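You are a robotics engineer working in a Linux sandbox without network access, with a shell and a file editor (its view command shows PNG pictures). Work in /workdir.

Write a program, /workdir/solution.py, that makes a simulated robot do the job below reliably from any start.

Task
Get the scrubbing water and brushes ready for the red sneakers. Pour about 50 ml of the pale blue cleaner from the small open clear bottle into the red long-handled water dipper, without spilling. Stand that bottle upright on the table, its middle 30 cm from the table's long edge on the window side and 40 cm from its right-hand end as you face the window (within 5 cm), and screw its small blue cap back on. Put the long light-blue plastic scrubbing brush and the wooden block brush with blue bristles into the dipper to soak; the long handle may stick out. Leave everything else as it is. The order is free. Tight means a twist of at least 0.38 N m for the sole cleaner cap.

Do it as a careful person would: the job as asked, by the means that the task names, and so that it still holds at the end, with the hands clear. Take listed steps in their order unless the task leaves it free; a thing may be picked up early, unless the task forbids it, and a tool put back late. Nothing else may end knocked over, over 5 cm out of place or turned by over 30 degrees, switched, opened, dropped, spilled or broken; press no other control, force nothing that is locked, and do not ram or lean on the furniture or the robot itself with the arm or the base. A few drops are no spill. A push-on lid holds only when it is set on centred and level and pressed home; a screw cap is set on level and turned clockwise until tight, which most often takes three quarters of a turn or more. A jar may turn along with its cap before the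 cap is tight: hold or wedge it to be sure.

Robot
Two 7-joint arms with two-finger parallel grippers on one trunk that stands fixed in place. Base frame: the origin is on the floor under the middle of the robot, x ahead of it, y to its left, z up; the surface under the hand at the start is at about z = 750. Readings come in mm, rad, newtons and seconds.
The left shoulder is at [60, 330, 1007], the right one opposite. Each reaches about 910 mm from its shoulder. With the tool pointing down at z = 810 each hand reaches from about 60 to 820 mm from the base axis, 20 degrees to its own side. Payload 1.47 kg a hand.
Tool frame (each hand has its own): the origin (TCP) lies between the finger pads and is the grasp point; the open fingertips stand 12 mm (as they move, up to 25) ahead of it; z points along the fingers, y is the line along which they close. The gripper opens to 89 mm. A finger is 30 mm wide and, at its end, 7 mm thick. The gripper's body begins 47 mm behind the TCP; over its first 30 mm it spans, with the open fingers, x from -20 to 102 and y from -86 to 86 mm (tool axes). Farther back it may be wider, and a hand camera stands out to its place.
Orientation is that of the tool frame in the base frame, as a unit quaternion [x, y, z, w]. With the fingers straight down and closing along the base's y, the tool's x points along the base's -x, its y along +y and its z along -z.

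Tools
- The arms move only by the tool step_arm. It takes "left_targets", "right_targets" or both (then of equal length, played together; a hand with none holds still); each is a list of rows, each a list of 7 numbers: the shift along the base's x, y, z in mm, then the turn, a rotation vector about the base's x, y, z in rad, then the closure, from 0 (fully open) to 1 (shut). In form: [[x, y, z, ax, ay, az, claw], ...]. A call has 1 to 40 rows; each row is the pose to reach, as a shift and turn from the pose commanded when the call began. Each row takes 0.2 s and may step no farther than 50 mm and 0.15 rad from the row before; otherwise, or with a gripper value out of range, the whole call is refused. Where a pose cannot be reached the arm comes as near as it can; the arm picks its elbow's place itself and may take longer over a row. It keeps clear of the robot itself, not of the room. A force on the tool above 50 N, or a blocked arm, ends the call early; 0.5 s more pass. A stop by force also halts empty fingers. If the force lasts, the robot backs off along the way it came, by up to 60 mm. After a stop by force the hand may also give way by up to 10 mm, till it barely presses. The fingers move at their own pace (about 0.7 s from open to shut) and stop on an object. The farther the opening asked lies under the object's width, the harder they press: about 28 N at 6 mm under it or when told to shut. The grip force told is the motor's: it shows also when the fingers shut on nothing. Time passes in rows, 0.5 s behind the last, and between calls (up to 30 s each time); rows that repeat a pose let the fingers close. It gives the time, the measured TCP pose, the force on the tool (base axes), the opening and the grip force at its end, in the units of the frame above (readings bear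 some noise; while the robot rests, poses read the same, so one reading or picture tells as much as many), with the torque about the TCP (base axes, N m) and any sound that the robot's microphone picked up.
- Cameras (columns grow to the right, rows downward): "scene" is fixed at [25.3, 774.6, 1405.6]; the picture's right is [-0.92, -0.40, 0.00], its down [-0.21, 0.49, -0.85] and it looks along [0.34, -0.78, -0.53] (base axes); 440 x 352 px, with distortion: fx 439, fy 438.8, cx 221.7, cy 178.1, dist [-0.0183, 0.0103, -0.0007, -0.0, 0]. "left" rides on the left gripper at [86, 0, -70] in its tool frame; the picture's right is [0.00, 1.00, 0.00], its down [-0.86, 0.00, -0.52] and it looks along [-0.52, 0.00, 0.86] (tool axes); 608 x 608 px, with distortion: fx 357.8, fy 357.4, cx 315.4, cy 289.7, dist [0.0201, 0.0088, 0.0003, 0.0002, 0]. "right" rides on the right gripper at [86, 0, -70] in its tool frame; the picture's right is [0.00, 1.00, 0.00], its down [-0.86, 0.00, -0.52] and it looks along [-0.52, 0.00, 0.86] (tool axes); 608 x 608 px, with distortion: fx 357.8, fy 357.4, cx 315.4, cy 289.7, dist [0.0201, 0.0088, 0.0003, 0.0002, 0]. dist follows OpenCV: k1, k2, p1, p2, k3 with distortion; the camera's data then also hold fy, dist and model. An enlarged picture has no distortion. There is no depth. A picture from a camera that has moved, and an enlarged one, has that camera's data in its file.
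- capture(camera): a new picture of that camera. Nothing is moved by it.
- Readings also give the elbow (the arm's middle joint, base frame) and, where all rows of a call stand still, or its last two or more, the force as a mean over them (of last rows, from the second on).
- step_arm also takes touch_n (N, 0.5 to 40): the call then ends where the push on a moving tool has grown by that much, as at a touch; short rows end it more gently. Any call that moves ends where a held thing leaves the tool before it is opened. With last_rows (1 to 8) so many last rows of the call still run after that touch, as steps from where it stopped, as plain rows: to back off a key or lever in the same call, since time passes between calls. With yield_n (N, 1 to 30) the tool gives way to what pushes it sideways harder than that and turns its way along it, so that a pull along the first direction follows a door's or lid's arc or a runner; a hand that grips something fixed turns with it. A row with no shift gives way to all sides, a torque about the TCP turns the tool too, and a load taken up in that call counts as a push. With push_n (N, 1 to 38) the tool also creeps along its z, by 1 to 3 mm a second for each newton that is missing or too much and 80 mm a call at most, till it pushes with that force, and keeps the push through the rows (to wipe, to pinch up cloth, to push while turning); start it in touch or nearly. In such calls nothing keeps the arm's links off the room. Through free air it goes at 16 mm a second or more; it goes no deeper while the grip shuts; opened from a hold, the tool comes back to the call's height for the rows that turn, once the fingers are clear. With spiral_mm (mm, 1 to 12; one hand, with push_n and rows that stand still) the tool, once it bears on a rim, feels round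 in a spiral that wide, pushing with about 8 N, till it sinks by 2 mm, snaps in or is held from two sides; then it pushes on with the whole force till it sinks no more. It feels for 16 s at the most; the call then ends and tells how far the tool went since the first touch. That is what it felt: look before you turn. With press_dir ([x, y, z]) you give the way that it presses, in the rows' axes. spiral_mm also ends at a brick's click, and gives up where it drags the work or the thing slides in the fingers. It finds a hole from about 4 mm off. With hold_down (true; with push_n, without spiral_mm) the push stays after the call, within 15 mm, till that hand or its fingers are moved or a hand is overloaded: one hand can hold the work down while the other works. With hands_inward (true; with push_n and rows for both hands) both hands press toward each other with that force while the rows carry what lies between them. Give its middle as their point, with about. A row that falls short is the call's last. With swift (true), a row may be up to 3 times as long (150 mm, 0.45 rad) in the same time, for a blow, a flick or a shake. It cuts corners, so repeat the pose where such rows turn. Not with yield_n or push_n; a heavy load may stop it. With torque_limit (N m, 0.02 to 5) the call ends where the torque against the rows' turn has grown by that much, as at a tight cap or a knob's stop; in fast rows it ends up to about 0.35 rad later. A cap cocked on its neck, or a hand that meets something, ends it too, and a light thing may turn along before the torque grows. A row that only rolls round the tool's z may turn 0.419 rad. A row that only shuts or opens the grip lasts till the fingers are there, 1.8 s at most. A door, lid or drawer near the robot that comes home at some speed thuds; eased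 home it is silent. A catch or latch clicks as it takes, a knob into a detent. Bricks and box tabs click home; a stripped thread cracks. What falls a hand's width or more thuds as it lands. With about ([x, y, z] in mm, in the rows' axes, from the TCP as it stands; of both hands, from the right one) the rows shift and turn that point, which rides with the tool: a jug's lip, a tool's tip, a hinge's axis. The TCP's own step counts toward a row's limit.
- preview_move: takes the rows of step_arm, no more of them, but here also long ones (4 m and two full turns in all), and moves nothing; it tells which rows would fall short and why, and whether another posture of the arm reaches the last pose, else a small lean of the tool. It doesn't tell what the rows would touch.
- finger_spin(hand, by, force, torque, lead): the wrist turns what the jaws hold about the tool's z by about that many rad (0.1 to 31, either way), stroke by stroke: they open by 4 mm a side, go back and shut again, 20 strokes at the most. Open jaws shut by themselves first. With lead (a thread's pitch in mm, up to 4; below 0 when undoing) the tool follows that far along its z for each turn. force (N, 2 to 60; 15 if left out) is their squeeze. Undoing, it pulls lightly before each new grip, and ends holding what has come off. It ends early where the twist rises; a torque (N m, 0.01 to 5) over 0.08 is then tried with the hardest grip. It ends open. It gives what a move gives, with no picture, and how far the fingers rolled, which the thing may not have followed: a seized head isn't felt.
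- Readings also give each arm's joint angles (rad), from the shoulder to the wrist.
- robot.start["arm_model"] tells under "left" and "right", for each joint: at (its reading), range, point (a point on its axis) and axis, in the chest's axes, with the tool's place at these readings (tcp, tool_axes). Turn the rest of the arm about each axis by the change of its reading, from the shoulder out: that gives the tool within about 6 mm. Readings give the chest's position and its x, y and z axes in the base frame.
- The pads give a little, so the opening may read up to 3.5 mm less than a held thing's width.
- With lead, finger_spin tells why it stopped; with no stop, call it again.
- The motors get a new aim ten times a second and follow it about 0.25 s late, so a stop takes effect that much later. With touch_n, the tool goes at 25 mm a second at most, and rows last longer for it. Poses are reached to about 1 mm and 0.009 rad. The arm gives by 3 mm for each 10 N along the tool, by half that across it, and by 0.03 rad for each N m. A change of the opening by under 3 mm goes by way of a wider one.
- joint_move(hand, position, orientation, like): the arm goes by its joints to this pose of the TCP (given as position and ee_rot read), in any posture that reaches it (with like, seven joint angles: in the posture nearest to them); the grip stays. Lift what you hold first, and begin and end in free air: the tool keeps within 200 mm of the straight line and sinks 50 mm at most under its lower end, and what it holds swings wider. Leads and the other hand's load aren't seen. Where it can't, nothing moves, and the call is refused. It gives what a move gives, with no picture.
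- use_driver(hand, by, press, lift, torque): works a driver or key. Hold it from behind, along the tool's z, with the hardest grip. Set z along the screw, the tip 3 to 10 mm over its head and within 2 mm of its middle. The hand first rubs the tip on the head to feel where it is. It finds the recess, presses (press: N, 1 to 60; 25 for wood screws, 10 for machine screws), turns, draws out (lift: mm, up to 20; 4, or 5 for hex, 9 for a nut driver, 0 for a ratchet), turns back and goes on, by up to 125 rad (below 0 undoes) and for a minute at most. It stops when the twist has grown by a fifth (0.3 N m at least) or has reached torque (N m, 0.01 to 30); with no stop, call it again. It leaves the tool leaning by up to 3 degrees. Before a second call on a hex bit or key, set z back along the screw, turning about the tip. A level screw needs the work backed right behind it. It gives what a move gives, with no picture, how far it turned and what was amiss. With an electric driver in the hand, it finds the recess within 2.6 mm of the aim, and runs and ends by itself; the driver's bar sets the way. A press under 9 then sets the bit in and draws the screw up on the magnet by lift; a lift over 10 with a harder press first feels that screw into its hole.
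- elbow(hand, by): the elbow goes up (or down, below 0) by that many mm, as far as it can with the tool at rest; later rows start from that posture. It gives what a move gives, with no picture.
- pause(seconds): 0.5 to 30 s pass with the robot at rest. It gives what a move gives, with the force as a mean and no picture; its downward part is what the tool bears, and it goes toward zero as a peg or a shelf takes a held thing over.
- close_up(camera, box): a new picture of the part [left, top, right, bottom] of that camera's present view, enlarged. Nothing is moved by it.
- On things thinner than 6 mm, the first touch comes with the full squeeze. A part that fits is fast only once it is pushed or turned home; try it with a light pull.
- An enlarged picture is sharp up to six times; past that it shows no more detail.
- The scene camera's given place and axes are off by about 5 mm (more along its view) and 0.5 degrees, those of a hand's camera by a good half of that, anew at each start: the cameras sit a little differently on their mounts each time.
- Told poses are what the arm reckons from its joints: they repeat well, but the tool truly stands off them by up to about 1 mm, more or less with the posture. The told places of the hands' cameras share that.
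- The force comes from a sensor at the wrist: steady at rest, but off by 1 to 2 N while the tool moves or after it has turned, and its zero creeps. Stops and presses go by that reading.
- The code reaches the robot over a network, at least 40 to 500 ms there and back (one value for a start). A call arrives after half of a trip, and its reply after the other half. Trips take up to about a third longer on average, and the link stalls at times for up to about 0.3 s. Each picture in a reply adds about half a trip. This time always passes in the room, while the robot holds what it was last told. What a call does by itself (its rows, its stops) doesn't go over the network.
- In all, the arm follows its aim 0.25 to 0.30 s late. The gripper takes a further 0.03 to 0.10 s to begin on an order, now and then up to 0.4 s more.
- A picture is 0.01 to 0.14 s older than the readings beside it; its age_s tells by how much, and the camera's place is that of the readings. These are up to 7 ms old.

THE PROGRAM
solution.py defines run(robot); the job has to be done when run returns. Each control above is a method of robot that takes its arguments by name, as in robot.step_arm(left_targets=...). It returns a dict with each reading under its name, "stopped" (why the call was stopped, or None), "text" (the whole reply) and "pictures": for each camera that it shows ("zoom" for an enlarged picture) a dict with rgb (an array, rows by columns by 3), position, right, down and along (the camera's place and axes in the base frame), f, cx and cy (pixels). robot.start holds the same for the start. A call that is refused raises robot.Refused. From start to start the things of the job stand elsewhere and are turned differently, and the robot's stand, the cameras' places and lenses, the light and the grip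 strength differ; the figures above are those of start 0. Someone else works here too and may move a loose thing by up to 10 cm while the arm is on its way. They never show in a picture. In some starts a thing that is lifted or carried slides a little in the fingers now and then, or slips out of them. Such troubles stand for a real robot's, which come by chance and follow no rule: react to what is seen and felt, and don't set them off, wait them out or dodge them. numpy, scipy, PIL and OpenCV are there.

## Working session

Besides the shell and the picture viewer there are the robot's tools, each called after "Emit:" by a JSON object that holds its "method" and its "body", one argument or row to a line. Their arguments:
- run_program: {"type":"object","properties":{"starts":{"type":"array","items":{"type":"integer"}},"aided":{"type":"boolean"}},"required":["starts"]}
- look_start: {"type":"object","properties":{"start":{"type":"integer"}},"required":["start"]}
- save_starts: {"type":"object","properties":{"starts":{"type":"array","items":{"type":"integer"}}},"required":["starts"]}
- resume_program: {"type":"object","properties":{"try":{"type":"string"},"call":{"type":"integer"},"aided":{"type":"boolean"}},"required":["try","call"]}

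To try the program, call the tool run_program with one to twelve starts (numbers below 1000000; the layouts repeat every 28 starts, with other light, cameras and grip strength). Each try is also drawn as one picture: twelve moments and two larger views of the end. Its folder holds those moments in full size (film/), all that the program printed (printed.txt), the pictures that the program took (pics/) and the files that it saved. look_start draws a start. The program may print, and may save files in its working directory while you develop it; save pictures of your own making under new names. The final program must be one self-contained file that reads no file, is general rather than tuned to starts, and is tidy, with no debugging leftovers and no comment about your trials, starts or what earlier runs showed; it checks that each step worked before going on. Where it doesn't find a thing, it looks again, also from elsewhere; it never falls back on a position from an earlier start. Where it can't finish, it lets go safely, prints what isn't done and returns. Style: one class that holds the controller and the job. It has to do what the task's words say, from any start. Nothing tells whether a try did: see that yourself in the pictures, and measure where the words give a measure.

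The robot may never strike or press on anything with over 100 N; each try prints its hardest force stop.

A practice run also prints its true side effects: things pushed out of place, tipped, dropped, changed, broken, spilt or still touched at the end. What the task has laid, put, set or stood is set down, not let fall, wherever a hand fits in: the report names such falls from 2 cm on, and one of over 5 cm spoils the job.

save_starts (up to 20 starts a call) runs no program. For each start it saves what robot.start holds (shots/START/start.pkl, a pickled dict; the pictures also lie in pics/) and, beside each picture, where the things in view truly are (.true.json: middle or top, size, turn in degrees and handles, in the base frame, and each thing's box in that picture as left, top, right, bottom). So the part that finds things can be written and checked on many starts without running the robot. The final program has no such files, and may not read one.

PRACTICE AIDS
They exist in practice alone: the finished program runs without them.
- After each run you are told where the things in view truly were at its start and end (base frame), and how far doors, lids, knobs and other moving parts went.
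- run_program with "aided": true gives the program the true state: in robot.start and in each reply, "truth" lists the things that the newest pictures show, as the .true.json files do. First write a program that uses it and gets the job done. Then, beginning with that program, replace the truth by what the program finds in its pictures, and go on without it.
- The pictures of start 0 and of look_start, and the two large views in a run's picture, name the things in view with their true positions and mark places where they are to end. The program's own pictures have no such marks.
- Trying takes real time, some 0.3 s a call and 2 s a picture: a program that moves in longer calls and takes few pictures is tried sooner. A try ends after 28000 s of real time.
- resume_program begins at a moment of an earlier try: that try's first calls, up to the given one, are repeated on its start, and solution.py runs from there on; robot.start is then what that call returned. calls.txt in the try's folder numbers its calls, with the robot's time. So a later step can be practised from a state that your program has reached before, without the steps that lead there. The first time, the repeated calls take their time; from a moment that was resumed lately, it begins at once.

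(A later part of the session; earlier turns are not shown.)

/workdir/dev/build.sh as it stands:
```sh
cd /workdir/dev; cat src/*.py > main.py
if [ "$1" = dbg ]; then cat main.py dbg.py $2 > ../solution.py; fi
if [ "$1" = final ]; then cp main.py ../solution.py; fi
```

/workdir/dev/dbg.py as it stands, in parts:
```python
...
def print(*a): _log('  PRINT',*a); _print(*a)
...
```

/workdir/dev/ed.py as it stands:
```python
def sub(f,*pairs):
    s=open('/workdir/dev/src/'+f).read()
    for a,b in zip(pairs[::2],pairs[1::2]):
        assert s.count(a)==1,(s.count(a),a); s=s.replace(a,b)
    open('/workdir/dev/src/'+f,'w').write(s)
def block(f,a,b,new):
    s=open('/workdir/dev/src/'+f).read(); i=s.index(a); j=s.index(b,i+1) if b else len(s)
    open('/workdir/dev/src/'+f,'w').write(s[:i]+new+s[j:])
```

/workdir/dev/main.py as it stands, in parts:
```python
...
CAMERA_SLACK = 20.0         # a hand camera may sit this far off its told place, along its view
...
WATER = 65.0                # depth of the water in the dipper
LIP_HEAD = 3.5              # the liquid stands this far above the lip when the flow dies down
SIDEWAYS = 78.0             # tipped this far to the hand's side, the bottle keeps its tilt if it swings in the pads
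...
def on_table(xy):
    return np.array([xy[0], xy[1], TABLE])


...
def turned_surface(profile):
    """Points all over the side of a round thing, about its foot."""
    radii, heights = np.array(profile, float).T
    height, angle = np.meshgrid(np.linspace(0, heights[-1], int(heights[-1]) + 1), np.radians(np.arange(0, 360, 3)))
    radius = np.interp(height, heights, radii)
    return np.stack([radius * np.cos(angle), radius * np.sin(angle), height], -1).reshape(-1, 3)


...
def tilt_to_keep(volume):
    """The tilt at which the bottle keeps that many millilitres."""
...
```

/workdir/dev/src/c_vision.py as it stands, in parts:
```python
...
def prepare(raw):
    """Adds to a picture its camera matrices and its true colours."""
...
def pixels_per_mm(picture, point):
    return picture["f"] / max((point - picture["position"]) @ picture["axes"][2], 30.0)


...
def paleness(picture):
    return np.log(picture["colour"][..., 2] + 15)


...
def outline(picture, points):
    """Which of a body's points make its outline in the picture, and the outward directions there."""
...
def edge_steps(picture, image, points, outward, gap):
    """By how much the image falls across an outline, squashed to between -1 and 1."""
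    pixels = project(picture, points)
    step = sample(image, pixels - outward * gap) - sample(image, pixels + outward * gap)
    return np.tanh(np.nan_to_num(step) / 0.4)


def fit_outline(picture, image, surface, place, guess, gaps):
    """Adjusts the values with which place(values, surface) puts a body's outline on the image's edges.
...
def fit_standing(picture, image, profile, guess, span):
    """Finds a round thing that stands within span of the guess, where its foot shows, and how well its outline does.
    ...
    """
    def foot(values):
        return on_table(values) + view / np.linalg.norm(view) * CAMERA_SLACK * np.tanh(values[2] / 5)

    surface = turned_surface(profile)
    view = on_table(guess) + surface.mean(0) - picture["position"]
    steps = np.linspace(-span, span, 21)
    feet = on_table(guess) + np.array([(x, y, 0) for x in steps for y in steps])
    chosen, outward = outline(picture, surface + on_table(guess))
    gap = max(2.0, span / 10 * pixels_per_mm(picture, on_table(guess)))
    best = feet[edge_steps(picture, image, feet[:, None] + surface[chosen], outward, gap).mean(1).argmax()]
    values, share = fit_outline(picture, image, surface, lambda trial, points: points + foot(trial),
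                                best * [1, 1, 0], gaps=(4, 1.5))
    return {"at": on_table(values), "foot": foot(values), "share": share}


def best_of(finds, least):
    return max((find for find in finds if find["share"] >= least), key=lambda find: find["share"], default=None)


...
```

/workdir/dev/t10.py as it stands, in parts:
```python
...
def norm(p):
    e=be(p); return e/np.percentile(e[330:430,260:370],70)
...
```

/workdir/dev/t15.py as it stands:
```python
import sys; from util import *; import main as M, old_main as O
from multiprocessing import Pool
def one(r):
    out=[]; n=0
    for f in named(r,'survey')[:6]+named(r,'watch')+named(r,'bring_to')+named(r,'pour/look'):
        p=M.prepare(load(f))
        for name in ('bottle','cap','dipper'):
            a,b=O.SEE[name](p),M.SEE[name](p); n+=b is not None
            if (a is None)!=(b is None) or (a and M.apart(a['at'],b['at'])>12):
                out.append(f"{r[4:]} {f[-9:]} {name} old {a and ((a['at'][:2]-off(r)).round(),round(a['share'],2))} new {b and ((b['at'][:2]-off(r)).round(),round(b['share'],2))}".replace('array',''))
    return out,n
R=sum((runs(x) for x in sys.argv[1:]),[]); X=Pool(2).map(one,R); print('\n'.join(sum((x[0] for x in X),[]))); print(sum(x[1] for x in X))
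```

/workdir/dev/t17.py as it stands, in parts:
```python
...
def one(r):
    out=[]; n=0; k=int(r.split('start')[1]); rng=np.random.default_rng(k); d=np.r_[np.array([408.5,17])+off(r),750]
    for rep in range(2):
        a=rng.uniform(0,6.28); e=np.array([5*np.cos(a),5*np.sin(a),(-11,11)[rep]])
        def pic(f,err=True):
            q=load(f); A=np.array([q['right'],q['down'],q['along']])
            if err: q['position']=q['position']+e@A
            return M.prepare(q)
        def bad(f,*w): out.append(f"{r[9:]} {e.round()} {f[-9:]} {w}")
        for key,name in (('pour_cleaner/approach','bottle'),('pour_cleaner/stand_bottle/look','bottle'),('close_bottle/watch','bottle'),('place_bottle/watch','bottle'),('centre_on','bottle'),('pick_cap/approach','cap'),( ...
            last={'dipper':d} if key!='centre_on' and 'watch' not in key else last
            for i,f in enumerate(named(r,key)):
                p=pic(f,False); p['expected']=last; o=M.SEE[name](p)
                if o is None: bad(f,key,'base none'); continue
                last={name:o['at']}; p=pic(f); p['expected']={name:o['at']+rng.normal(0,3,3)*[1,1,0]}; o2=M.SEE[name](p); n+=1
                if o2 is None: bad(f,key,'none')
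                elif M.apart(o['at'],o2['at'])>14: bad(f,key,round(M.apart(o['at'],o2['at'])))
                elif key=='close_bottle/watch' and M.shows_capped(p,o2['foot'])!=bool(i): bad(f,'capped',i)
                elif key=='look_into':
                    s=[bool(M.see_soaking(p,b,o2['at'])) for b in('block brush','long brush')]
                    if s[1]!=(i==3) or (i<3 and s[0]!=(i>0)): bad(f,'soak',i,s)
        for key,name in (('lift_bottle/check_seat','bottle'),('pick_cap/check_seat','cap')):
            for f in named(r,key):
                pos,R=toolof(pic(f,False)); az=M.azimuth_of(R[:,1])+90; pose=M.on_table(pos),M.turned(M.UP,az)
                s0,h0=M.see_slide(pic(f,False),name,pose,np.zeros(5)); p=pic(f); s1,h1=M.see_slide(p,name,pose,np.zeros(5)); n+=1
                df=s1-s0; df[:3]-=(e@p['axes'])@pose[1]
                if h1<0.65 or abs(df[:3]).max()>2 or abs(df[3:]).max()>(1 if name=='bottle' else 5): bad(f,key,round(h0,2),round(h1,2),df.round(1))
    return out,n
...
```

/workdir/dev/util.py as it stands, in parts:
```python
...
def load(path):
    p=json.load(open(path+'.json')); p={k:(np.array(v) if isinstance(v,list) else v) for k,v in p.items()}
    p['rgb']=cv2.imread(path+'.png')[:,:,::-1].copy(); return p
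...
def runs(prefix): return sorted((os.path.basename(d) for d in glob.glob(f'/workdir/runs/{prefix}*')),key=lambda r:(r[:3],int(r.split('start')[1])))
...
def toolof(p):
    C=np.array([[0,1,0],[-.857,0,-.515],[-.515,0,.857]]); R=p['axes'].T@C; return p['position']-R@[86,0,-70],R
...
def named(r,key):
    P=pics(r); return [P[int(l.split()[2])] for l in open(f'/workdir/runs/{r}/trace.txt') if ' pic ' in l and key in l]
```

```bash
cd /workdir/dev; python3 - <<'E'
from ed import *
block('c_vision.py','    def foot(values):','def best_of(','''    def foot(values):
        return on_table(guess) + values * [1, 1, 0] + view * CAMERA_SLACK * np.tanh(values[..., 2:] / 5)

    def place(values, points):
        return points + foot(values)

    surface, steps = turned_surface(profile), np.linspace(-span, span, 21)
    view = on_table(guess) + surface.mean(0) - picture["position"]
    view /= np.linalg.norm(view)
    trials = np.array(list(itertools.product(steps, steps, (0, -2, 2))))
    chosen, outward = outline(picture, surface + on_table(guess))
    gap = max(2.0, span / 10 * pixels_per_mm(picture, on_table(guess)))
    best = trials[edge_steps(picture, image, place(trials[:, None], surface[chosen]), outward, gap).mean(1).argmax()]
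    values, share = fit_outline(picture, image, surface, place, best, gaps=(4, 1.5))
    return {"at": foot(values * [1, 1, 0]), "foot": foot(values), "share": share}


''')
E
sh build.sh dbg; awk 'length>120{print FILENAME": "FNR": "$0}' src/*.py; sed -i "s/for key,name in (('lift_bottle\/check_seat','bottle'),('pick_cap\/check_seat','cap')):/for key,name in ():/" t17.py; python3 t17.py 029 031 | cut -c1-150 | tail; python3 t13.py 024 029 030 031 | awk '$17^2+$16^2>0.3 || /mean|std/ || $11<72'
```

```text
128 [ -3.  -4. -11.] 055_right ('pour_cleaner/stand_bottle/look', 'none')
928
107   73.5   9.3  37.2  10.0  50.2  -0.6   1.5  10.0 |  73.5   9.3  37.2  10.0  50.2  -0.6   1.6  10.0 |   0.0
112   73.0   8.2  32.0  10.0  56.8   0.6  -1.4  10.0 |  72.8   8.2  32.0  10.0  56.4   0.7  -1.4  10.0 |   2.0
120   73.5  10.0  39.2  10.0  47.4  -0.3   0.6   9.9 |  73.5  10.0  39.2  10.0  47.4  -0.2   0.6   9.7 |   0.0
130   72.2   9.4  36.8  10.0  49.2  -0.5   0.7  10.0 |  72.2   9.4  36.8  10.0  49.2  -0.5   0.7  10.0 |   0.0
mean [73.   9.1 37.1 10.  49.7 -0.   0.   9.7 73.1  9.1 37.1 10.  49.9 -0.   0.   9.7  0.2]
std [0.6 0.6 2.  0.1 2.6 0.2 0.4 0.4 0.5 0.6 2.  0.1 2.7 0.2 0.4 0.4 0.5]
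```

```bash
cd /workdir/dev; python3 t15.py 024 029 031 | tail -30
```

```text
start107 006_right dipper old None new (([409.,  15.]), 0.61)
start127 /015_left cap old (([ 519., -232.]), 0.76) new None
1055
```

```bash
cd /workdir/dev; python3 - <<'E'
from util import *; import main as M
np.set_printoptions(precision=2,suppress=True)
rng=np.random.default_rng(0)
for r in runs('031'):
    f=named(r,'pour_cleaner/stand_bottle/look')[-1]; p0=M.prepare(load(f)); pos,R=toolof(p0); g=M.on_table(pos+R[:,2]*100)
    o=M.fit_standing(p0,M.paleness(p0),M.BOTTLE,g,15); s=''
    for span in (15,20,25):
        rng=np.random.default_rng(0); L=[]
        for i in range(12):
            e=np.r_[rng.normal(0,3,2),(-12,12,0)[i%3]]; p={**p0,'position':p0['position']+e@p0['axes']}
            L.append(M.fit_standing(p,M.paleness(p),M.BOTTLE,o['at']+rng.normal(0,3,3),span)['share'])
        s+=' %d %.2f |'%((np.array(L)<0.9).sum(),min(L))
    print(r,round(o['share'],2),s)
E
```

```text
031_start120 1.0  2 0.72 | 2 0.72 | 2 0.72 |
031_start121 0.99  1 0.72 | 1 0.71 | 2 0.72 |
031_start122 1.0  2 0.74 | 3 0.72 | 3 0.72 |
031_start123 0.97  2 0.72 | 2 0.72 | 2 0.72 |
031_start124 1.0  2 0.71 | 2 0.71 | 2 0.71 |
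031_start125 1.0  3 0.69 | 2 0.69 | 2 0.69 |
031_start126 1.0  2 0.69 | 3 0.69 | 3 0.69 |
031_start127 1.0  2 0.72 | 1 0.72 | 3 0.49 |
031_start128 1.0  2 0.71 | 2 0.51 | 2 0.47 |
031_start129 1.0  4 0.71 | 4 0.71 | 4 0.71 |
031_start130 0.83  7 0.68 | 9 0.68 | 7 0.68 |
031_start131 1.0  2 0.71 | 2 0.71 | 2 0.71 |
```

```bash
cd /workdir/dev; python3 - <<'E'
from ed import *
block('c_vision.py','    trials = np.array(list(itertools.product(steps, steps','def best_of(','''    chosen, outward = outline(picture, surface + on_table(guess))
    gap = max(2.0, span / 10 * pixels_per_mm(picture, on_table(guess)))
    fits = []
    for depth in (0, -3, 3):
        trials = np.array(list(itertools.product(steps, steps, [depth])))
        scores = edge_steps(picture, image, place(trials[:, None], surface[chosen]), outward, gap).mean(1)
        fits.append(fit_outline(picture, image, surface, place, trials[scores.argmax()], gaps=(4, 1.5)))
    values, share = max(fits, key=lambda fit: fit[1])
    return {"at": foot(values * [1, 1, 0]), "foot": foot(values), "share": share}


''')
E
sh build.sh dbg; cat > t19.py <<'E'
from util import *; import main as M
for r in runs('031'):
    f=named(r,'pour_cleaner/stand_bottle/look')[-1]; p0=M.prepare(load(f)); pos,R=toolof(p0); g=M.on_table(pos+R[:,2]*100)
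    o=M.fit_standing(p0,M.paleness(p0),M.BOTTLE,g,15); s=''
    for span in (15,):
        rng=np.random.default_rng(0); L=[]
        for i in range(12):
            e=np.r_[rng.normal(0,3,2),(-12,12,0)[i%3]]; p={**p0,'position':p0['position']+e@p0['axes']}
            L.append(M.fit_standing(p,M.paleness(p),M.BOTTLE,o['at']+rng.normal(0,3,3),span)['share'])
        s+=' %d %.2f |'%((np.array(L)<0.9).sum(),min(L))
    print(r,round(o['share'],2),s)
E
python3 t19.py; python3 t13.py 024 029 030 031 | awk '$17^2+$16^2>0.3 || /mean|std/ || $11<72';  python3 t15.py 029 031 | tail -30
```

```text
031_start120 1.0  0 1.00 |
031_start121 0.99  0 0.99 |
031_start122 1.0  2 0.74 |
031_start123 0.97  0 0.97 |
031_start124 1.0  0 1.00 |
031_start125 1.0  0 0.94 |
031_start126 1.0  2 0.86 |
031_start127 1.0  0 0.99 |
031_start128 1.0  0 1.00 |
031_start129 1.0  2 0.71 |
031_start130 1.0  4 0.83 |
031_start131 1.0  0 1.00 |
107   73.5   9.3  37.2  10.0  50.2  -0.6   1.5  10.0 |  73.5   9.3  37.2  10.0  50.2  -0.6   1.5  10.0 |   0.0
112   73.0   8.2  32.0  10.0  56.8   0.6  -1.4  10.0 |  72.8   8.2  32.0  10.0  56.4   0.7  -1.4  10.0 |   2.0
106   71.5   8.6  37.5  10.0  47.1  -0.1   0.2  10.0 |  71.5   8.6  37.5  10.0  47.1  -0.1   0.2  10.0 |   0.0
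120   73.5  10.0  39.2  10.0  47.4  -0.3   0.6   9.9 |  73.5  10.0  39.2  10.0  47.4  -0.2   0.6   9.7 |   0.0
130   72.2   9.4  36.8  10.0  49.2  -0.5   0.7  10.0 |  72.2   9.4  36.8  10.0  49.2  -0.5   0.7  10.0 |   0.0
mean [73.   9.1 37.1 10.  49.7 -0.   0.   9.7 73.1  9.1 37.1 10.  49.8 -0.   0.   9.7  0.2]
std [0.6 0.6 2.  0.1 2.6 0.2 0.4 0.4 0.6 0.6 2.  0.1 2.7 0.2 0.4 0.4 0.5]
start128 006_right dipper old None new (([408.,  22.]), 0.58)
685
```

```bash
cd /workdir/dev; sed -i 's/^LIP_HEAD = 3.5 /LIP_HEAD = 3.9 /' src/a_head.py; sh build.sh dbg; python3 -c "
import main as M, old_main as O; print(M.tilt_to_keep(50),O.tilt_to_keep(50))"
```

```text
87.5702691442491 87.20709730386176
```

Emit:
{"method": "run_program", "body": {
  "starts": [129,116,102,107,132,133,134,135,136,137]
}}

```text
start 129: the program ran to its end; ended at 286 s after 171 calls; force stops 0; side effects: none; picture: runs/032_start129/film.png
truly, at the start (base frame, mm): sole cleaner bottle middle [556.0, -159.0, 808.0], turned 41.0 degrees; red water dipper middle [318.0, -41.0, 812.0], turned -125.0 degrees; right table top top [556.0, -380.0, 750.0], turned -90.0 degrees; blue scrubbing brush middle [339.0, 197.0, 765.0], turned -111.0 degrees; blue-bristled block brush middle [245.0, 120.0, 771.0], turned -90.0 degrees; soap pump middle [449.0, 102.0, 912.0], slid to -0.0 (shut 0.0, open 10.0); pump top middle [448.0, 106.0, 823.0], turned -90.0 degrees; white spray cap middle [539.0, 68.0, 867.0], turned -102.0 degrees; white cleaner spray button middle [542.0, 111.0, 856.0], slid to -0.0 (shut 0.0, open 4.0); clear spray cap middle [542.0, 111.0, 848.0], turned -90.0 degrees; soap pump bottle middle [448.0, 106.0, 813.0], turned -90.0 degrees; sole cleaner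 cap middle [470.0, -230.0, 757.0], turned -90.0 degrees; phone middle [346.0, -352.0, 755.0], turned -95.0 degrees; waterproofing spray can middle [539.0, 68.0, 805.0], turned -102.0 degrees; white cleaner spray middle [542.0, 111.0, 798.0], turned -90.0 degrees
truly, at the end (base frame, mm): sole cleaner bottle middle [609.0, -212.0, 808.0], turned 17.0 degrees; red water dipper middle [318.0, -41.0, 812.0], turned -125.0 degrees; right table top top [556.0, -380.0, 750.0], turned -90.0 degrees; blue scrubbing brush middle [323.0, 44.0, 871.0], turned 112.0 degrees; blue-bristled block brush middle [367.0, 29.0, 820.0], turned 140.0 degrees; soap pump middle [449.0, 102.0, 912.0], slid to -0.0 (shut 0.0, open 10.0); pump top middle [448.0, 106.0, 823.0], turned -90.0 degrees; glass jar middle [615.0, -415.0, 836.0], turned -90.0 degrees; sole cleaner cap middle [609.0, -212.0, 862.0], turned -168.0 degrees; small spray bottle trigger middle [789.0, -521.0, 930.0], turned to -0.0 degrees (shut 0.0, open 20.0); white spray cap middle [539.0, 68.0, 867.0], turned -102.0 degrees; soap pump bottle middle [448.0, 106.0, 813.0], turned -90.0 degrees; white cleaner spray button middle [542.0, 111.0, 856.0], slid to -0.0 (shut 0.0, open 4.0); clear spray cap middle [542.0, 111.0, 848.0], turned -90.0 degrees; waterproofing spray can middle [539.0, 68.0, 805.0], turned -102.0 degrees; white cleaner spray middle [542.0, 111.0, 798.0], turned -90.0 degrees
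truly, parts that move: soap pump slides from 0 (shut) to 10 (open) mm: -0 at the start, -0 to -0 on the way, -0 at the end; white cleaner spray button slides from 0 (shut) to 4 (open) mm: -0 at the start, -0 to -0 on the way, -0 at the end; small spray bottle trigger turns from 0 (shut) to 20 (open) degrees: -0 at the start, -0 to -0 on the way, -0 at the end
Poured about 51 ml of the cleaner.
The cap is tight after 353 degrees.
The block brush is in the dipper.
The long brush is in the dipper.
The job is done.

start 116: the program ran to its end; ended at 304 s after 160 calls; force stops 0; side effects: none; picture: runs/032_start116/film.png
truly, at the start (base frame, mm): sole cleaner bottle middle [638.0, -64.0, 808.0], turned -115.0 degrees; red water dipper middle [368.0, 9.0, 812.0], turned -125.0 degrees; right table top top [606.0, -330.0, 750.0], turned -90.0 degrees; blue scrubbing brush middle [389.0, 247.0, 765.0], turned -111.0 degrees; blue-bristled block brush middle [295.0, 170.0, 771.0], turned -90.0 degrees; soap pump middle [499.0, 152.0, 912.0], slid to -0.0 (shut 0.0, open 10.0); pump top middle [498.0, 156.0, 823.0], turned -90.0 degrees; white spray cap middle [589.0, 118.0, 867.0], turned -102.0 degrees; soap pump bottle middle [498.0, 156.0, 813.0], turned -90.0 degrees; white cleaner spray button middle [592.0, 161.0, 856.0], slid to -0.0 (shut 0.0, open 4.0); clear spray cap middle [592.0, 161.0, 848.0], turned -90.0 degrees; waterproofing spray can middle [589.0, 118.0, 805.0], turned -102.0 degrees; white cleaner spray middle [592.0, 161.0, 798.0], turned -90.0 degrees; sole cleaner cap middle [520.0, -180.0, 757.0], turned -90.0 degrees; phone middle [396.0, -302.0, 755.0], turned -95.0 degrees; right red sneaker middle [535.0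, 403.0, 801.0], turned -41.0 degrees
truly, at the end (base frame, mm): sole cleaner bottle middle [660.0, -163.0, 808.0], turned -137.0 degrees; red water dipper middle [369.0, 10.0, 812.0], turned -125.0 degrees; right table top top [606.0, -330.0, 750.0], turned -90.0 degrees; blue scrubbing brush middle [365.0, 79.0, 871.0], turned 134.0 degrees; blue-bristled block brush middle [418.0, 80.0, 821.0], turned 151.0 degrees; soap pump middle [499.0, 152.0, 912.0], slid to -0.0 (shut 0.0, open 10.0); pump top middle [498.0, 156.0, 823.0], turned -90.0 degrees; glass jar middle [665.0, -365.0, 836.0], turned -90.0 degrees; small spray bottle trigger middle [839.0, -471.0, 930.0], turned to -0.0 degrees (shut 0.0, open 20.0); sole cleaner cap middle [660.0, -163.0, 862.0], turned -167.0 degrees; white spray cap middle [589.0, 118.0, 867.0], turned -102.0 degrees; soap pump bottle middle [498.0, 156.0, 813.0], turned -90.0 degrees; white cleaner spray button middle [592.0, 161.0, 856.0], slid to -0.0 (shut 0.0, open 4.0); clear spray cap middle [592.0, 161.0, 848.0], turned -90.0 degrees; waterproofing spray can middle [589.0, 118.0, 805.0], turned -102.0 degrees; white cleaner spray middle [592.0, 161.0, 798.0], turned -90.0 degrees
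truly, parts that move: soap pump slides from 0 (shut) to 10 (open) mm: -0 at the start, -0 to -0 on the way, -0 at the end; white cleaner spray button slides from 0 (shut) to 4 (open) mm: -0 at the start, -0 to -0 on the way, -0 at the end; small spray bottle trigger turns from 0 (shut) to 20 (open) degrees: -0 at the start, -0 to -0 on the way, -0 at the end
Poured about 50 ml of the cleaner.
The cap is tight after 353 degrees.
The block brush is in the dipper.
The long brush is in the dipper.
The job is done.

start 102: the program ran to its end; ended at 297 s after 160 calls; force stops 0; side effects: none; picture: runs/032_start102/film.png
truly, at the start (base frame, mm): sole cleaner bottle middle [700.0, -157.0, 808.0], turned -10.0 degrees; red water dipper middle [368.0, -41.0, 812.0], turned -125.0 degrees; right table top top [606.0, -380.0, 750.0], turned -90.0 degrees; blue scrubbing brush middle [389.0, 197.0, 765.0], turned -111.0 degrees; blue-bristled block brush middle [295.0, 120.0, 771.0], turned -90.0 degrees; soap pump middle [499.0, 102.0, 912.0], slid to -0.0 (shut 0.0, open 10.0); pump top middle [498.0, 106.0, 823.0], turned -90.0 degrees; sole cleaner cap middle [520.0, -230.0, 757.0], turned -90.0 degrees; phone middle [396.0, -352.0, 755.0], turned -95.0 degrees; white spray cap middle [589.0, 68.0, 867.0], turned -102.0 degrees; white cleaner spray button middle [592.0, 111.0, 856.0], slid to -0.0 (shut 0.0, open 4.0); soap pump bottle middle [498.0, 106.0, 813.0], turned -90.0 degrees; clear spray cap middle [592.0, 111.0, 848.0], turned -90.0 degrees
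truly, at the end (base frame, mm): sole cleaner bottle middle [657.0, -220.0, 808.0], turned -13.0 degrees; red water dipper middle [369.0, -41.0, 812.0], turned -125.0 degrees; right table top top [606.0, -380.0, 750.0], turned -90.0 degrees; blue scrubbing brush middle [364.0, 37.0, 872.0], turned 122.0 degrees; blue-bristled block brush middle [418.0, 30.0, 819.0], turned 143.0 degrees; soap pump middle [499.0, 102.0, 912.0], slid to -0.0 (shut 0.0, open 10.0); pump top middle [498.0, 106.0, 823.0], turned -90.0 degrees; glass jar middle [665.0, -415.0, 836.0], turned -90.0 degrees; sole cleaner cap middle [657.0, -220.0, 862.0], turned -166.0 degrees; small spray bottle trigger middle [839.0, -521.0, 930.0], turned to -0.0 degrees (shut 0.0, open 20.0); white spray cap middle [589.0, 68.0, 867.0], turned -102.0 degrees; soap pump bottle middle [498.0, 106.0, 813.0], turned -90.0 degrees; white cleaner spray button middle [592.0, 111.0, 856.0], slid to -0.0 (shut 0.0, open 4.0); clear spray cap middle [592.0, 111.0, 848.0], turned -90.0 degrees; waterproofing spray can middle [589.0, 68.0, 805.0], turned -102.0 degrees; white cleaner spray middle [592.0, 111.0, 798.0], turned -90.0 degrees
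truly, parts that move: soap pump slides from 0 (shut) to 10 (open) mm: -0 at the start, -0 to -0 on the way, -0 at the end; white cleaner spray button slides from 0 (shut) to 4 (open) mm: -0 at the start, -0 to -0 on the way, -0 at the end; small spray bottle trigger turns from 0 (shut) to 20 (open) degrees: -0 at the start, -0 to -0 on the way, -0 at the end
Poured about 51 ml of the cleaner.
The cap is tight after 353 degrees.
The block brush is in the dipper.
The long brush is in the dipper.
The job is done.

start 107: the program ran to its end; ended at 306 s after 160 calls; force stops 0; side effects: none; picture: runs/032_start107/film.png
truly, at the start (base frame, mm): sole cleaner bottle middle [628.0, -191.0, 808.0], turned 23.0 degrees; red water dipper middle [318.0, -91.0, 812.0], turned -125.0 degrees; right table top top [556.0, -430.0, 750.0], turned -90.0 degrees; blue scrubbing brush middle [339.0, 147.0, 765.0], turned -111.0 degrees; blue-bristled block brush middle [245.0, 70.0, 771.0], turned -90.0 degrees; soap pump middle [449.0, 52.0, 912.0], slid to -0.0 (shut 0.0, open 10.0); pump top middle [448.0, 56.0, 823.0], turned -90.0 degrees; white spray cap middle [539.0, 18.0, 867.0], turned -102.0 degrees; white cleaner spray button middle [542.0, 61.0, 856.0], slid to -0.0 (shut 0.0, open 4.0); clear spray cap middle [542.0, 61.0, 848.0], turned -90.0 degrees; soap pump bottle middle [448.0, 56.0, 813.0], turned -90.0 degrees; sole cleaner cap middle [470.0, -280.0, 757.0], turned -90.0 degrees; phone middle [346.0, -402.0, 755.0], turned -95.0 degrees; waterproofing spray can middle [539.0, 18.0, 805.0], turned -102.0 degrees; white cleaner spray middle [542.0, 61.0, 798.0], turned -90.0 degrees; right red sneaker middle [485.0, 303.0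, 801.0], turned -41.0 degrees
truly, at the end (base frame, mm): sole cleaner bottle middle [611.0, -266.0, 808.0], turned 22.0 degrees; red water dipper middle [319.0, -91.0, 812.0], turned -125.0 degrees; right table top top [556.0, -430.0, 750.0], turned -90.0 degrees; blue scrubbing brush middle [324.0, -5.0, 872.0], turned 110.0 degrees; blue-bristled block brush middle [368.0, -21.0, 820.0], turned 141.0 degrees; soap pump middle [449.0, 52.0, 912.0], slid to -0.0 (shut 0.0, open 10.0); pump top middle [448.0, 56.0, 823.0], turned -90.0 degrees; glass jar middle [615.0, -465.0, 836.0], turned -90.0 degrees; small spray bottle trigger middle [789.0, -571.0, 930.0], turned to -0.0 degrees (shut 0.0, open 20.0); sole cleaner cap middle [611.0, -266.0, 862.0], turned -166.0 degrees; white spray cap middle [539.0, 18.0, 867.0], turned -102.0 degrees; soap pump bottle middle [448.0, 56.0, 813.0], turned -90.0 degrees; white cleaner spray button middle [542.0, 61.0, 856.0], slid to -0.0 (shut 0.0, open 4.0); clear spray cap middle [542.0, 61.0, 848.0], turned -90.0 degrees; waterproofing spray can middle [539.0, 18.0, 805.0], turned -102.0 degrees; white cleaner spray middle [542.0, 61.0, 798.0], turned -90.0 degrees
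truly, parts that move: soap pump slides from 0 (shut) to 10 (open) mm: -0 at the start, -0 to -0 on the way, -0 at the end; white cleaner spray button slides from 0 (shut) to 4 (open) mm: -0 at the start, -0 to -0 on the way, -0 at the end; small spray bottle trigger turns from 0 (shut) to 20 (open) degrees: -0 at the start, -0 to -0 on the way, -0 at the end
Poured about 51 ml of the cleaner.
The cap is tight after 352 degrees.
The block brush is in the dipper.
The long brush is in the dipper.
The job is done.

start 132: the program ran to its end; ended at 295 s after 169 calls; force stops 0; side effects: none; picture: runs/032_start132/film.png
truly, at the start (base frame, mm): sole cleaner bottle middle [657.0, -139.0, 808.0], turned 108.0 degrees; red water dipper middle [318.0, -41.0, 812.0], turned -125.0 degrees; right table top top [556.0, -380.0, 750.0], turned -90.0 degrees; blue scrubbing brush middle [339.0, 197.0, 765.0], turned -111.0 degrees; blue-bristled block brush middle [245.0, 120.0, 771.0], turned -90.0 degrees; soap pump middle [449.0, 102.0, 912.0], slid to -0.0 (shut 0.0, open 10.0); pump top middle [448.0, 106.0, 823.0], turned -90.0 degrees; white spray cap middle [539.0, 68.0, 867.0], turned -102.0 degrees; white cleaner spray button middle [542.0, 111.0, 856.0], slid to -0.0 (shut 0.0, open 4.0); clear spray cap middle [542.0, 111.0, 848.0], turned -90.0 degrees; soap pump bottle middle [448.0, 106.0, 813.0], turned -90.0 degrees; waterproofing spray can middle [539.0, 68.0, 805.0], turned -102.0 degrees; white cleaner spray middle [542.0, 111.0, 798.0], turned -90.0 degrees; right red sneaker middle [485.0, 353.0, 801.0], turned -41.0 degrees; outer lace end middle [661.0, 194.0, 788.0]
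truly, at the end (base frame, mm): sole cleaner bottle middle [605.0, -220.0, 808.0], turned 100.0 degrees; red water dipper middle [319.0, -41.0, 812.0], turned -125.0 degrees; right table top top [556.0, -380.0, 750.0], turned -90.0 degrees; blue scrubbing brush middle [325.0, 36.0, 868.0], turned 129.0 degrees; blue-bristled block brush middle [368.0, 35.0, 817.0], turned 150.0 degrees; soap pump middle [449.0, 102.0, 912.0], slid to -0.0 (shut 0.0, open 10.0); pump top middle [448.0, 106.0, 823.0], turned -90.0 degrees; glass jar middle [615.0, -415.0, 836.0], turned -90.0 degrees; small spray bottle trigger middle [789.0, -521.0, 930.0], turned to -0.0 degrees (shut 0.0, open 20.0); sole cleaner cap middle [605.0, -220.0, 862.0], turned -166.0 degrees; white spray cap middle [539.0, 68.0, 867.0], turned -102.0 degrees; soap pump bottle middle [448.0, 106.0, 813.0], turned -90.0 degrees; white cleaner spray button middle [542.0, 111.0, 856.0], slid to -0.0 (shut 0.0, open 4.0); clear spray cap middle [542.0, 111.0, 848.0], turned -90.0 degrees; waterproofing spray can middle [539.0, 68.0, 805.0], turned -102.0 degrees; white cleaner spray middle [542.0, 111.0, 798.0], turned -90.0 degrees
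truly, parts that move: soap pump slides from 0 (shut) to 10 (open) mm: -0 at the start, -0 to -0 on the way, -0 at the end; white cleaner spray button slides from 0 (shut) to 4 (open) mm: -0 at the start, -0 to -0 on the way, -0 at the end; small spray bottle trigger turns from 0 (shut) to 20 (open) degrees: -0 at the start, -0 to -0 on the way, -0 at the end
Poured about 51 ml of the cleaner.
The cap is tight after 353 degrees.
The block brush is in the dipper.
The long brush is in the dipper.
The job is done.

start 133: the program ran to its end; ended at 275 s after 160 calls; force stops 0; side effects: none; picture: runs/032_start133/film.png
truly, at the start (base frame, mm): sole cleaner bottle middle [557.0, -54.0, 808.0], turned 68.0 degrees; red water dipper middle [318.0, 9.0, 812.0], turned -125.0 degrees; right table top top [556.0, -330.0, 750.0], turned -90.0 degrees; blue scrubbing brush middle [339.0, 247.0, 765.0], turned -111.0 degrees; blue-bristled block brush middle [245.0, 170.0, 771.0], turned -90.0 degrees; soap pump middle [449.0, 152.0, 912.0], slid to -0.0 (shut 0.0, open 10.0); pump top middle [448.0, 156.0, 823.0], turned -90.0 degrees; sole cleaner cap middle [470.0, -180.0, 757.0], turned -90.0 degrees; white spray cap middle [539.0, 118.0, 867.0], turned -102.0 degrees; phone middle [346.0, -302.0, 755.0], turned -95.0 degrees; white cleaner spray button middle [542.0, 161.0, 856.0], slid to -0.0 (shut 0.0, open 4.0); clear spray cap middle [542.0, 161.0, 848.0], turned -90.0 degrees; soap pump bottle middle [448.0, 156.0, 813.0], turned -90.0 degrees; glass jar middle [615.0, -365.0, 836.0], turned -90.0 degrees; waterproofing spray can middle [539.0, 118.0, 805.0], turned -102.0 degrees; white cleaner spray middle [542.0, 161.0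, 798.0], turned -90.0 degrees
truly, at the end (base frame, mm): sole cleaner bottle middle [608.0, -170.0, 808.0], turned 47.0 degrees; red water dipper middle [318.0, 9.0, 812.0], turned -125.0 degrees; right table top top [556.0, -330.0, 750.0], turned -90.0 degrees; blue scrubbing brush middle [322.0, 83.0, 869.0], turned 134.0 degrees; blue-bristled block brush middle [364.0, 84.0, 817.0], turned 159.0 degrees; soap pump middle [449.0, 152.0, 912.0], slid to -0.0 (shut 0.0, open 10.0); pump top middle [448.0, 156.0, 823.0], turned -90.0 degrees; glass jar middle [615.0, -365.0, 836.0], turned -90.0 degrees; sole cleaner cap middle [608.0, -170.0, 862.0], turned 179.0 degrees; small spray bottle trigger middle [789.0, -471.0, 930.0], turned to -0.0 degrees (shut 0.0, open 20.0); white spray cap middle [539.0, 118.0, 867.0], turned -102.0 degrees; soap pump bottle middle [448.0, 156.0, 813.0], turned -90.0 degrees; white cleaner spray button middle [542.0, 161.0, 856.0], slid to -0.0 (shut 0.0, open 4.0); clear spray cap middle [542.0, 161.0, 848.0], turned -90.0 degrees; waterproofing spray can middle [539.0, 118.0, 805.0], turned -102.0 degrees; white cleaner spray middle [542.0, 161.0, 798.0], turned -90.0 degrees
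truly, parts that move: soap pump slides from 0 (shut) to 10 (open) mm: -0 at the start, -0 to -0 on the way, -0 at the end; white cleaner spray button slides from 0 (shut) to 4 (open) mm: -0 at the start, -0 to -0 on the way, -0 at the end; small spray bottle trigger turns from 0 (shut) to 20 (open) degrees: -0 at the start, -0 to -0 on the way, -0 at the end
Poured about 48 ml of the cleaner.
The cap is tight after 353 degrees.
The block brush is in the dipper.
The long brush is in the dipper.
The job is done.

start 134: the program ran to its end; ended at 324 s after 160 calls; force stops 0; side effects: none; picture: runs/032_start134/film.png
truly, at the start (base frame, mm): sole cleaner bottle middle [655.0, -203.0, 808.0], turned 7.0 degrees; red water dipper middle [368.0, -91.0, 812.0], turned -125.0 degrees; right table top top [606.0, -430.0, 750.0], turned -90.0 degrees; blue scrubbing brush middle [389.0, 147.0, 765.0], turned -111.0 degrees; blue-bristled block brush middle [295.0, 70.0, 771.0], turned -90.0 degrees; soap pump middle [499.0, 52.0, 912.0], slid to -0.0 (shut 0.0, open 10.0); pump top middle [498.0, 56.0, 823.0], turned -90.0 degrees; white spray cap middle [589.0, 18.0, 867.0], turned -102.0 degrees; white cleaner spray button middle [592.0, 61.0, 856.0], slid to -0.0 (shut 0.0, open 4.0); clear spray cap middle [592.0, 61.0, 848.0], turned -90.0 degrees; soap pump bottle middle [498.0, 56.0, 813.0], turned -90.0 degrees
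truly, at the end (base frame, mm): sole cleaner bottle middle [656.0, -273.0, 808.0], turned -1.0 degrees; red water dipper middle [368.0, -91.0, 812.0], turned -125.0 degrees; right table top top [606.0, -430.0, 750.0], turned -90.0 degrees; blue scrubbing brush middle [372.0, -16.0, 871.0], turned 127.0 degrees; blue-bristled block brush middle [416.0, -19.0, 818.0], turned 151.0 degrees; soap pump middle [499.0, 52.0, 912.0], slid to -0.0 (shut 0.0, open 10.0); pump top middle [498.0, 56.0, 823.0], turned -90.0 degrees; glass jar middle [665.0, -465.0, 836.0], turned -90.0 degrees; sole cleaner cap middle [656.0, -273.0, 862.0], turned -166.0 degrees; small spray bottle trigger middle [840.0, -571.0, 930.0], turned to -0.0 degrees (shut 0.0, open 20.0); white spray cap middle [589.0, 18.0, 867.0], turned -102.0 degrees; soap pump bottle middle [498.0, 56.0, 813.0], turned -90.0 degrees; white cleaner spray button middle [592.0, 61.0, 856.0], slid to -0.0 (shut 0.0, open 4.0); clear spray cap middle [592.0, 61.0, 848.0], turned -90.0 degrees; waterproofing spray can middle [589.0, 18.0, 805.0], turned -102.0 degrees; white cleaner spray middle [592.0, 61.0, 798.0], turned -90.0 degrees
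truly, parts that move: soap pump slides from 0 (shut) to 10 (open) mm: -0 at the start, -0 to -0 on the way, -0 at the end; white cleaner spray button slides from 0 (shut) to 4 (open) mm: -0 at the start, -0 to -0 on the way, -0 at the end; small spray bottle trigger turns from 0 (shut) to 20 (open) degrees: -0 at the start, -0 to -0 on the way, -0 at the end
Poured about 51 ml of the cleaner.
The cap is tight after 354 degrees.
The block brush is in the dipper.
The long brush is in the dipper.
The job is done.

start 135: the program ran to its end; ended at 314 s after 160 calls; force stops 0; side effects: none; picture: runs/032_start135/film.png
truly, at the start (base frame, mm): sole cleaner bottle middle [628.0, -191.0, 808.0], turned 23.0 degrees; red water dipper middle [318.0, -91.0, 812.0], turned -125.0 degrees; right table top top [556.0, -430.0, 750.0], turned -90.0 degrees; blue scrubbing brush middle [339.0, 147.0, 765.0], turned -111.0 degrees; blue-bristled block brush middle [245.0, 70.0, 771.0], turned -90.0 degrees; soap pump middle [449.0, 52.0, 912.0], slid to -0.0 (shut 0.0, open 10.0); pump top middle [448.0, 56.0, 823.0], turned -90.0 degrees; white spray cap middle [539.0, 18.0, 867.0], turned -102.0 degrees; white cleaner spray button middle [542.0, 61.0, 856.0], slid to -0.0 (shut 0.0, open 4.0); clear spray cap middle [542.0, 61.0, 848.0], turned -90.0 degrees; soap pump bottle middle [448.0, 56.0, 813.0], turned -90.0 degrees; sole cleaner cap middle [470.0, -280.0, 757.0], turned -90.0 degrees; phone middle [346.0, -402.0, 755.0], turned -95.0 degrees; waterproofing spray can middle [539.0, 18.0, 805.0], turned -102.0 degrees; white cleaner spray middle [542.0, 61.0, 798.0], turned -90.0 degrees
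truly, at the end (base frame, mm): sole cleaner bottle middle [613.0, -274.0, 808.0], turned 11.0 degrees; red water dipper middle [318.0, -91.0, 812.0], turned -125.0 degrees; right table top top [556.0, -430.0, 750.0], turned -90.0 degrees; blue scrubbing brush middle [319.0, -7.0, 872.0], turned 113.0 degrees; blue-bristled block brush middle [371.0, -25.0, 819.0], turned 127.0 degrees; soap pump middle [449.0, 52.0, 912.0], slid to -0.0 (shut 0.0, open 10.0); pump top middle [448.0, 56.0, 823.0], turned -90.0 degrees; glass jar middle [615.0, -465.0, 836.0], turned -90.0 degrees; small spray bottle trigger middle [789.0, -571.0, 930.0], turned to -0.0 degrees (shut 0.0, open 20.0); sole cleaner cap middle [613.0, -274.0, 862.0], turned -169.0 degrees; white spray cap middle [539.0, 18.0, 867.0], turned -102.0 degrees; soap pump bottle middle [448.0, 56.0, 813.0], turned -90.0 degrees; white cleaner spray button middle [542.0, 61.0, 856.0], slid to -0.0 (shut 0.0, open 4.0); clear spray cap middle [542.0, 61.0, 848.0], turned -90.0 degrees; waterproofing spray can middle [539.0, 18.0, 805.0], turned -102.0 degrees; white cleaner spray middle [542.0, 61.0, 798.0], turned -90.0 degrees
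truly, parts that move: soap pump slides from 0 (shut) to 10 (open) mm: -0 at the start, -0 to -0 on the way, -0 at the end; white cleaner spray button slides from 0 (shut) to 4 (open) mm: -0 at the start, -0 to -0 on the way, -0 at the end; small spray bottle trigger turns from 0 (shut) to 20 (open) degrees: -0 at the start, -0 to -0 on the way, -0 at the end
Poured about 52 ml of the cleaner.
The cap is tight after 352 degrees.
The block brush is in the dipper.
The long brush is in the dipper.
The job is done.

start 136: the program ran to its end; ended at 356 s after 169 calls; force stops 0; side effects: none; picture: runs/032_start136/film.png
truly, at the start (base frame, mm): sole cleaner bottle middle [678.0, -140.0, 808.0], turned -25.0 degrees; red water dipper middle [318.0, -41.0, 812.0], turned -125.0 degrees; right table top top [556.0, -380.0, 750.0], turned -90.0 degrees; blue scrubbing brush middle [339.0, 197.0, 765.0], turned -111.0 degrees; blue-bristled block brush middle [245.0, 120.0, 771.0], turned -90.0 degrees; soap pump middle [449.0, 102.0, 912.0], slid to -0.0 (shut 0.0, open 10.0); pump top middle [448.0, 106.0, 823.0], turned -90.0 degrees; white spray cap middle [539.0, 68.0, 867.0], turned -102.0 degrees; white cleaner spray button middle [542.0, 111.0, 856.0], slid to -0.0 (shut 0.0, open 4.0); clear spray cap middle [542.0, 111.0, 848.0], turned -90.0 degrees; soap pump bottle middle [448.0, 106.0, 813.0], turned -90.0 degrees; waterproofing spray can middle [539.0, 68.0, 805.0], turned -102.0 degrees; white cleaner spray middle [542.0, 111.0, 798.0], turned -90.0 degrees; right red sneaker middle [485.0, 353.0, 801.0], turned -41.0 degrees; sole cleaner cap middle [470.0, -230.0, 757.0], turned -90.0 degrees; outer lace end middle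 [661.0, 194.0, 788.0]
truly, at the end (base frame, mm): sole cleaner bottle middle [604.0, -213.0, 808.0], turned -26.0 degrees; red water dipper middle [319.0, -41.0, 812.0], turned -125.0 degrees; right table top top [556.0, -380.0, 750.0], turned -90.0 degrees; blue scrubbing brush middle [313.0, 0.0, 872.0], turned 166.0 degrees; blue-bristled block brush middle [358.0, 31.0, 820.0], turned -178.0 degrees; soap pump middle [449.0, 102.0, 912.0], slid to -0.0 (shut 0.0, open 10.0); pump top middle [448.0, 106.0, 823.0], turned -90.0 degrees; glass jar middle [615.0, -415.0, 836.0], turned -90.0 degrees; sole cleaner cap middle [604.0, -213.0, 862.0], turned -169.0 degrees; small spray bottle trigger middle [789.0, -521.0, 930.0], turned to -0.0 degrees (shut 0.0, open 20.0); white spray cap middle [539.0, 68.0, 867.0], turned -102.0 degrees; soap pump bottle middle [448.0, 106.0, 813.0], turned -90.0 degrees; white cleaner spray button middle [542.0, 111.0, 856.0], slid to -0.0 (shut 0.0, open 4.0); clear spray cap middle [542.0, 111.0, 848.0], turned -90.0 degrees; waterproofing spray can middle [539.0, 68.0, 805.0], turned -102.0 degrees; white cleaner spray middle [542.0, 111.0, 798.0], turned -90.0 degrees
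truly, parts that move: soap pump slides from 0 (shut) to 10 (open) mm: -0 at the start, -0 to -0 on the way, -0 at the end; white cleaner spray button slides from 0 (shut) to 4 (open) mm: -0 at the start, -0 to -0 on the way, -0 at the end; small spray bottle trigger turns from 0 (shut) to 20 (open) degrees: -0 at the start, -0 to -0 on the way, -0 at the end
Poured about 51 ml of the cleaner.
The cap is tight after 353 degrees.
The block brush is in the dipper.
The long brush is in the dipper.
The job is done.

start 137: the program ran to its end; ended at 296 s after 164 calls; force stops 0; side effects: none; picture: runs/032_start137/film.png
truly, at the start (base frame, mm): sole cleaner bottle middle [667.0, -150.0, 808.0], turned 74.0 degrees; red water dipper middle [418.0, -41.0, 812.0], turned -125.0 degrees; right table top top [656.0, -380.0, 750.0], turned -90.0 degrees; blue scrubbing brush middle [439.0, 197.0, 765.0], turned -111.0 degrees; blue-bristled block brush middle [345.0, 120.0, 771.0], turned -90.0 degrees; soap pump middle [549.0, 102.0, 912.0], slid to -0.0 (shut 0.0, open 10.0); pump top middle [548.0, 106.0, 823.0], turned -90.0 degrees; soap pump bottle middle [548.0, 106.0, 813.0], turned -90.0 degrees; white spray cap middle [639.0, 68.0, 867.0], turned -102.0 degrees; white cleaner spray button middle [642.0, 111.0, 856.0], slid to -0.0 (shut 0.0, open 4.0); clear spray cap middle [642.0, 111.0, 848.0], turned -90.0 degrees; phone middle [446.0, -352.0, 755.0], turned -95.0 degrees; sole cleaner cap middle [570.0, -230.0, 757.0], turned -90.0 degrees; waterproofing spray can middle [639.0, 68.0, 805.0], turned -102.0 degrees; white cleaner spray middle [642.0, 111.0, 798.0], turned -90.0 degrees; right red sneaker middle [585.0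, 353.0, 801.0], turned -41.0 degrees
truly, at the end (base frame, mm): sole cleaner bottle middle [694.0, -216.0, 808.0], turned 50.0 degrees; red water dipper middle [418.0, -40.0, 812.0], turned -125.0 degrees; right table top top [656.0, -380.0, 750.0], turned -90.0 degrees; blue scrubbing brush middle [419.0, 41.0, 871.0], turned 118.0 degrees; blue-bristled block brush middle [468.0, 29.0, 820.0], turned 140.0 degrees; soap pump middle [549.0, 102.0, 912.0], slid to -0.0 (shut 0.0, open 10.0); pump top middle [548.0, 106.0, 823.0], turned -90.0 degrees; glass jar middle [715.0, -415.0, 836.0], turned -90.0 degrees; sole cleaner cap middle [694.0, -216.0, 862.0], turned 123.0 degrees; small spray bottle trigger middle [889.0, -521.0, 930.0], turned to -0.0 degrees (shut 0.0, open 20.0); white spray cap middle [639.0, 68.0, 867.0], turned -102.0 degrees; soap pump bottle middle [548.0, 106.0, 813.0], turned -90.0 degrees; white cleaner spray button middle [642.0, 111.0, 856.0], slid to -0.0 (shut 0.0, open 4.0); clear spray cap middle [642.0, 111.0, 848.0], turned -90.0 degrees; waterproofing spray can middle [639.0, 68.0, 805.0], turned -102.0 degrees; white cleaner spray middle [642.0, 111.0, 798.0], turned -90.0 degrees
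truly, parts that move: soap pump slides from 0 (shut) to 10 (open) mm: -0 at the start, -0 to -0 on the way, -0 at the end; white cleaner spray button slides from 0 (shut) to 4 (open) mm: -0 at the start, -0 to -0 on the way, -0 at the end; small spray bottle trigger turns from 0 (shut) to 20 (open) degrees: -0 at the start, -0 to -0 on the way, -0 at the end
Poured about 51 ml of the cleaner.
The cap is tight after 353 degrees.
The block brush is in the dipper.
The long brush is in the dipper.
The job is done.
```

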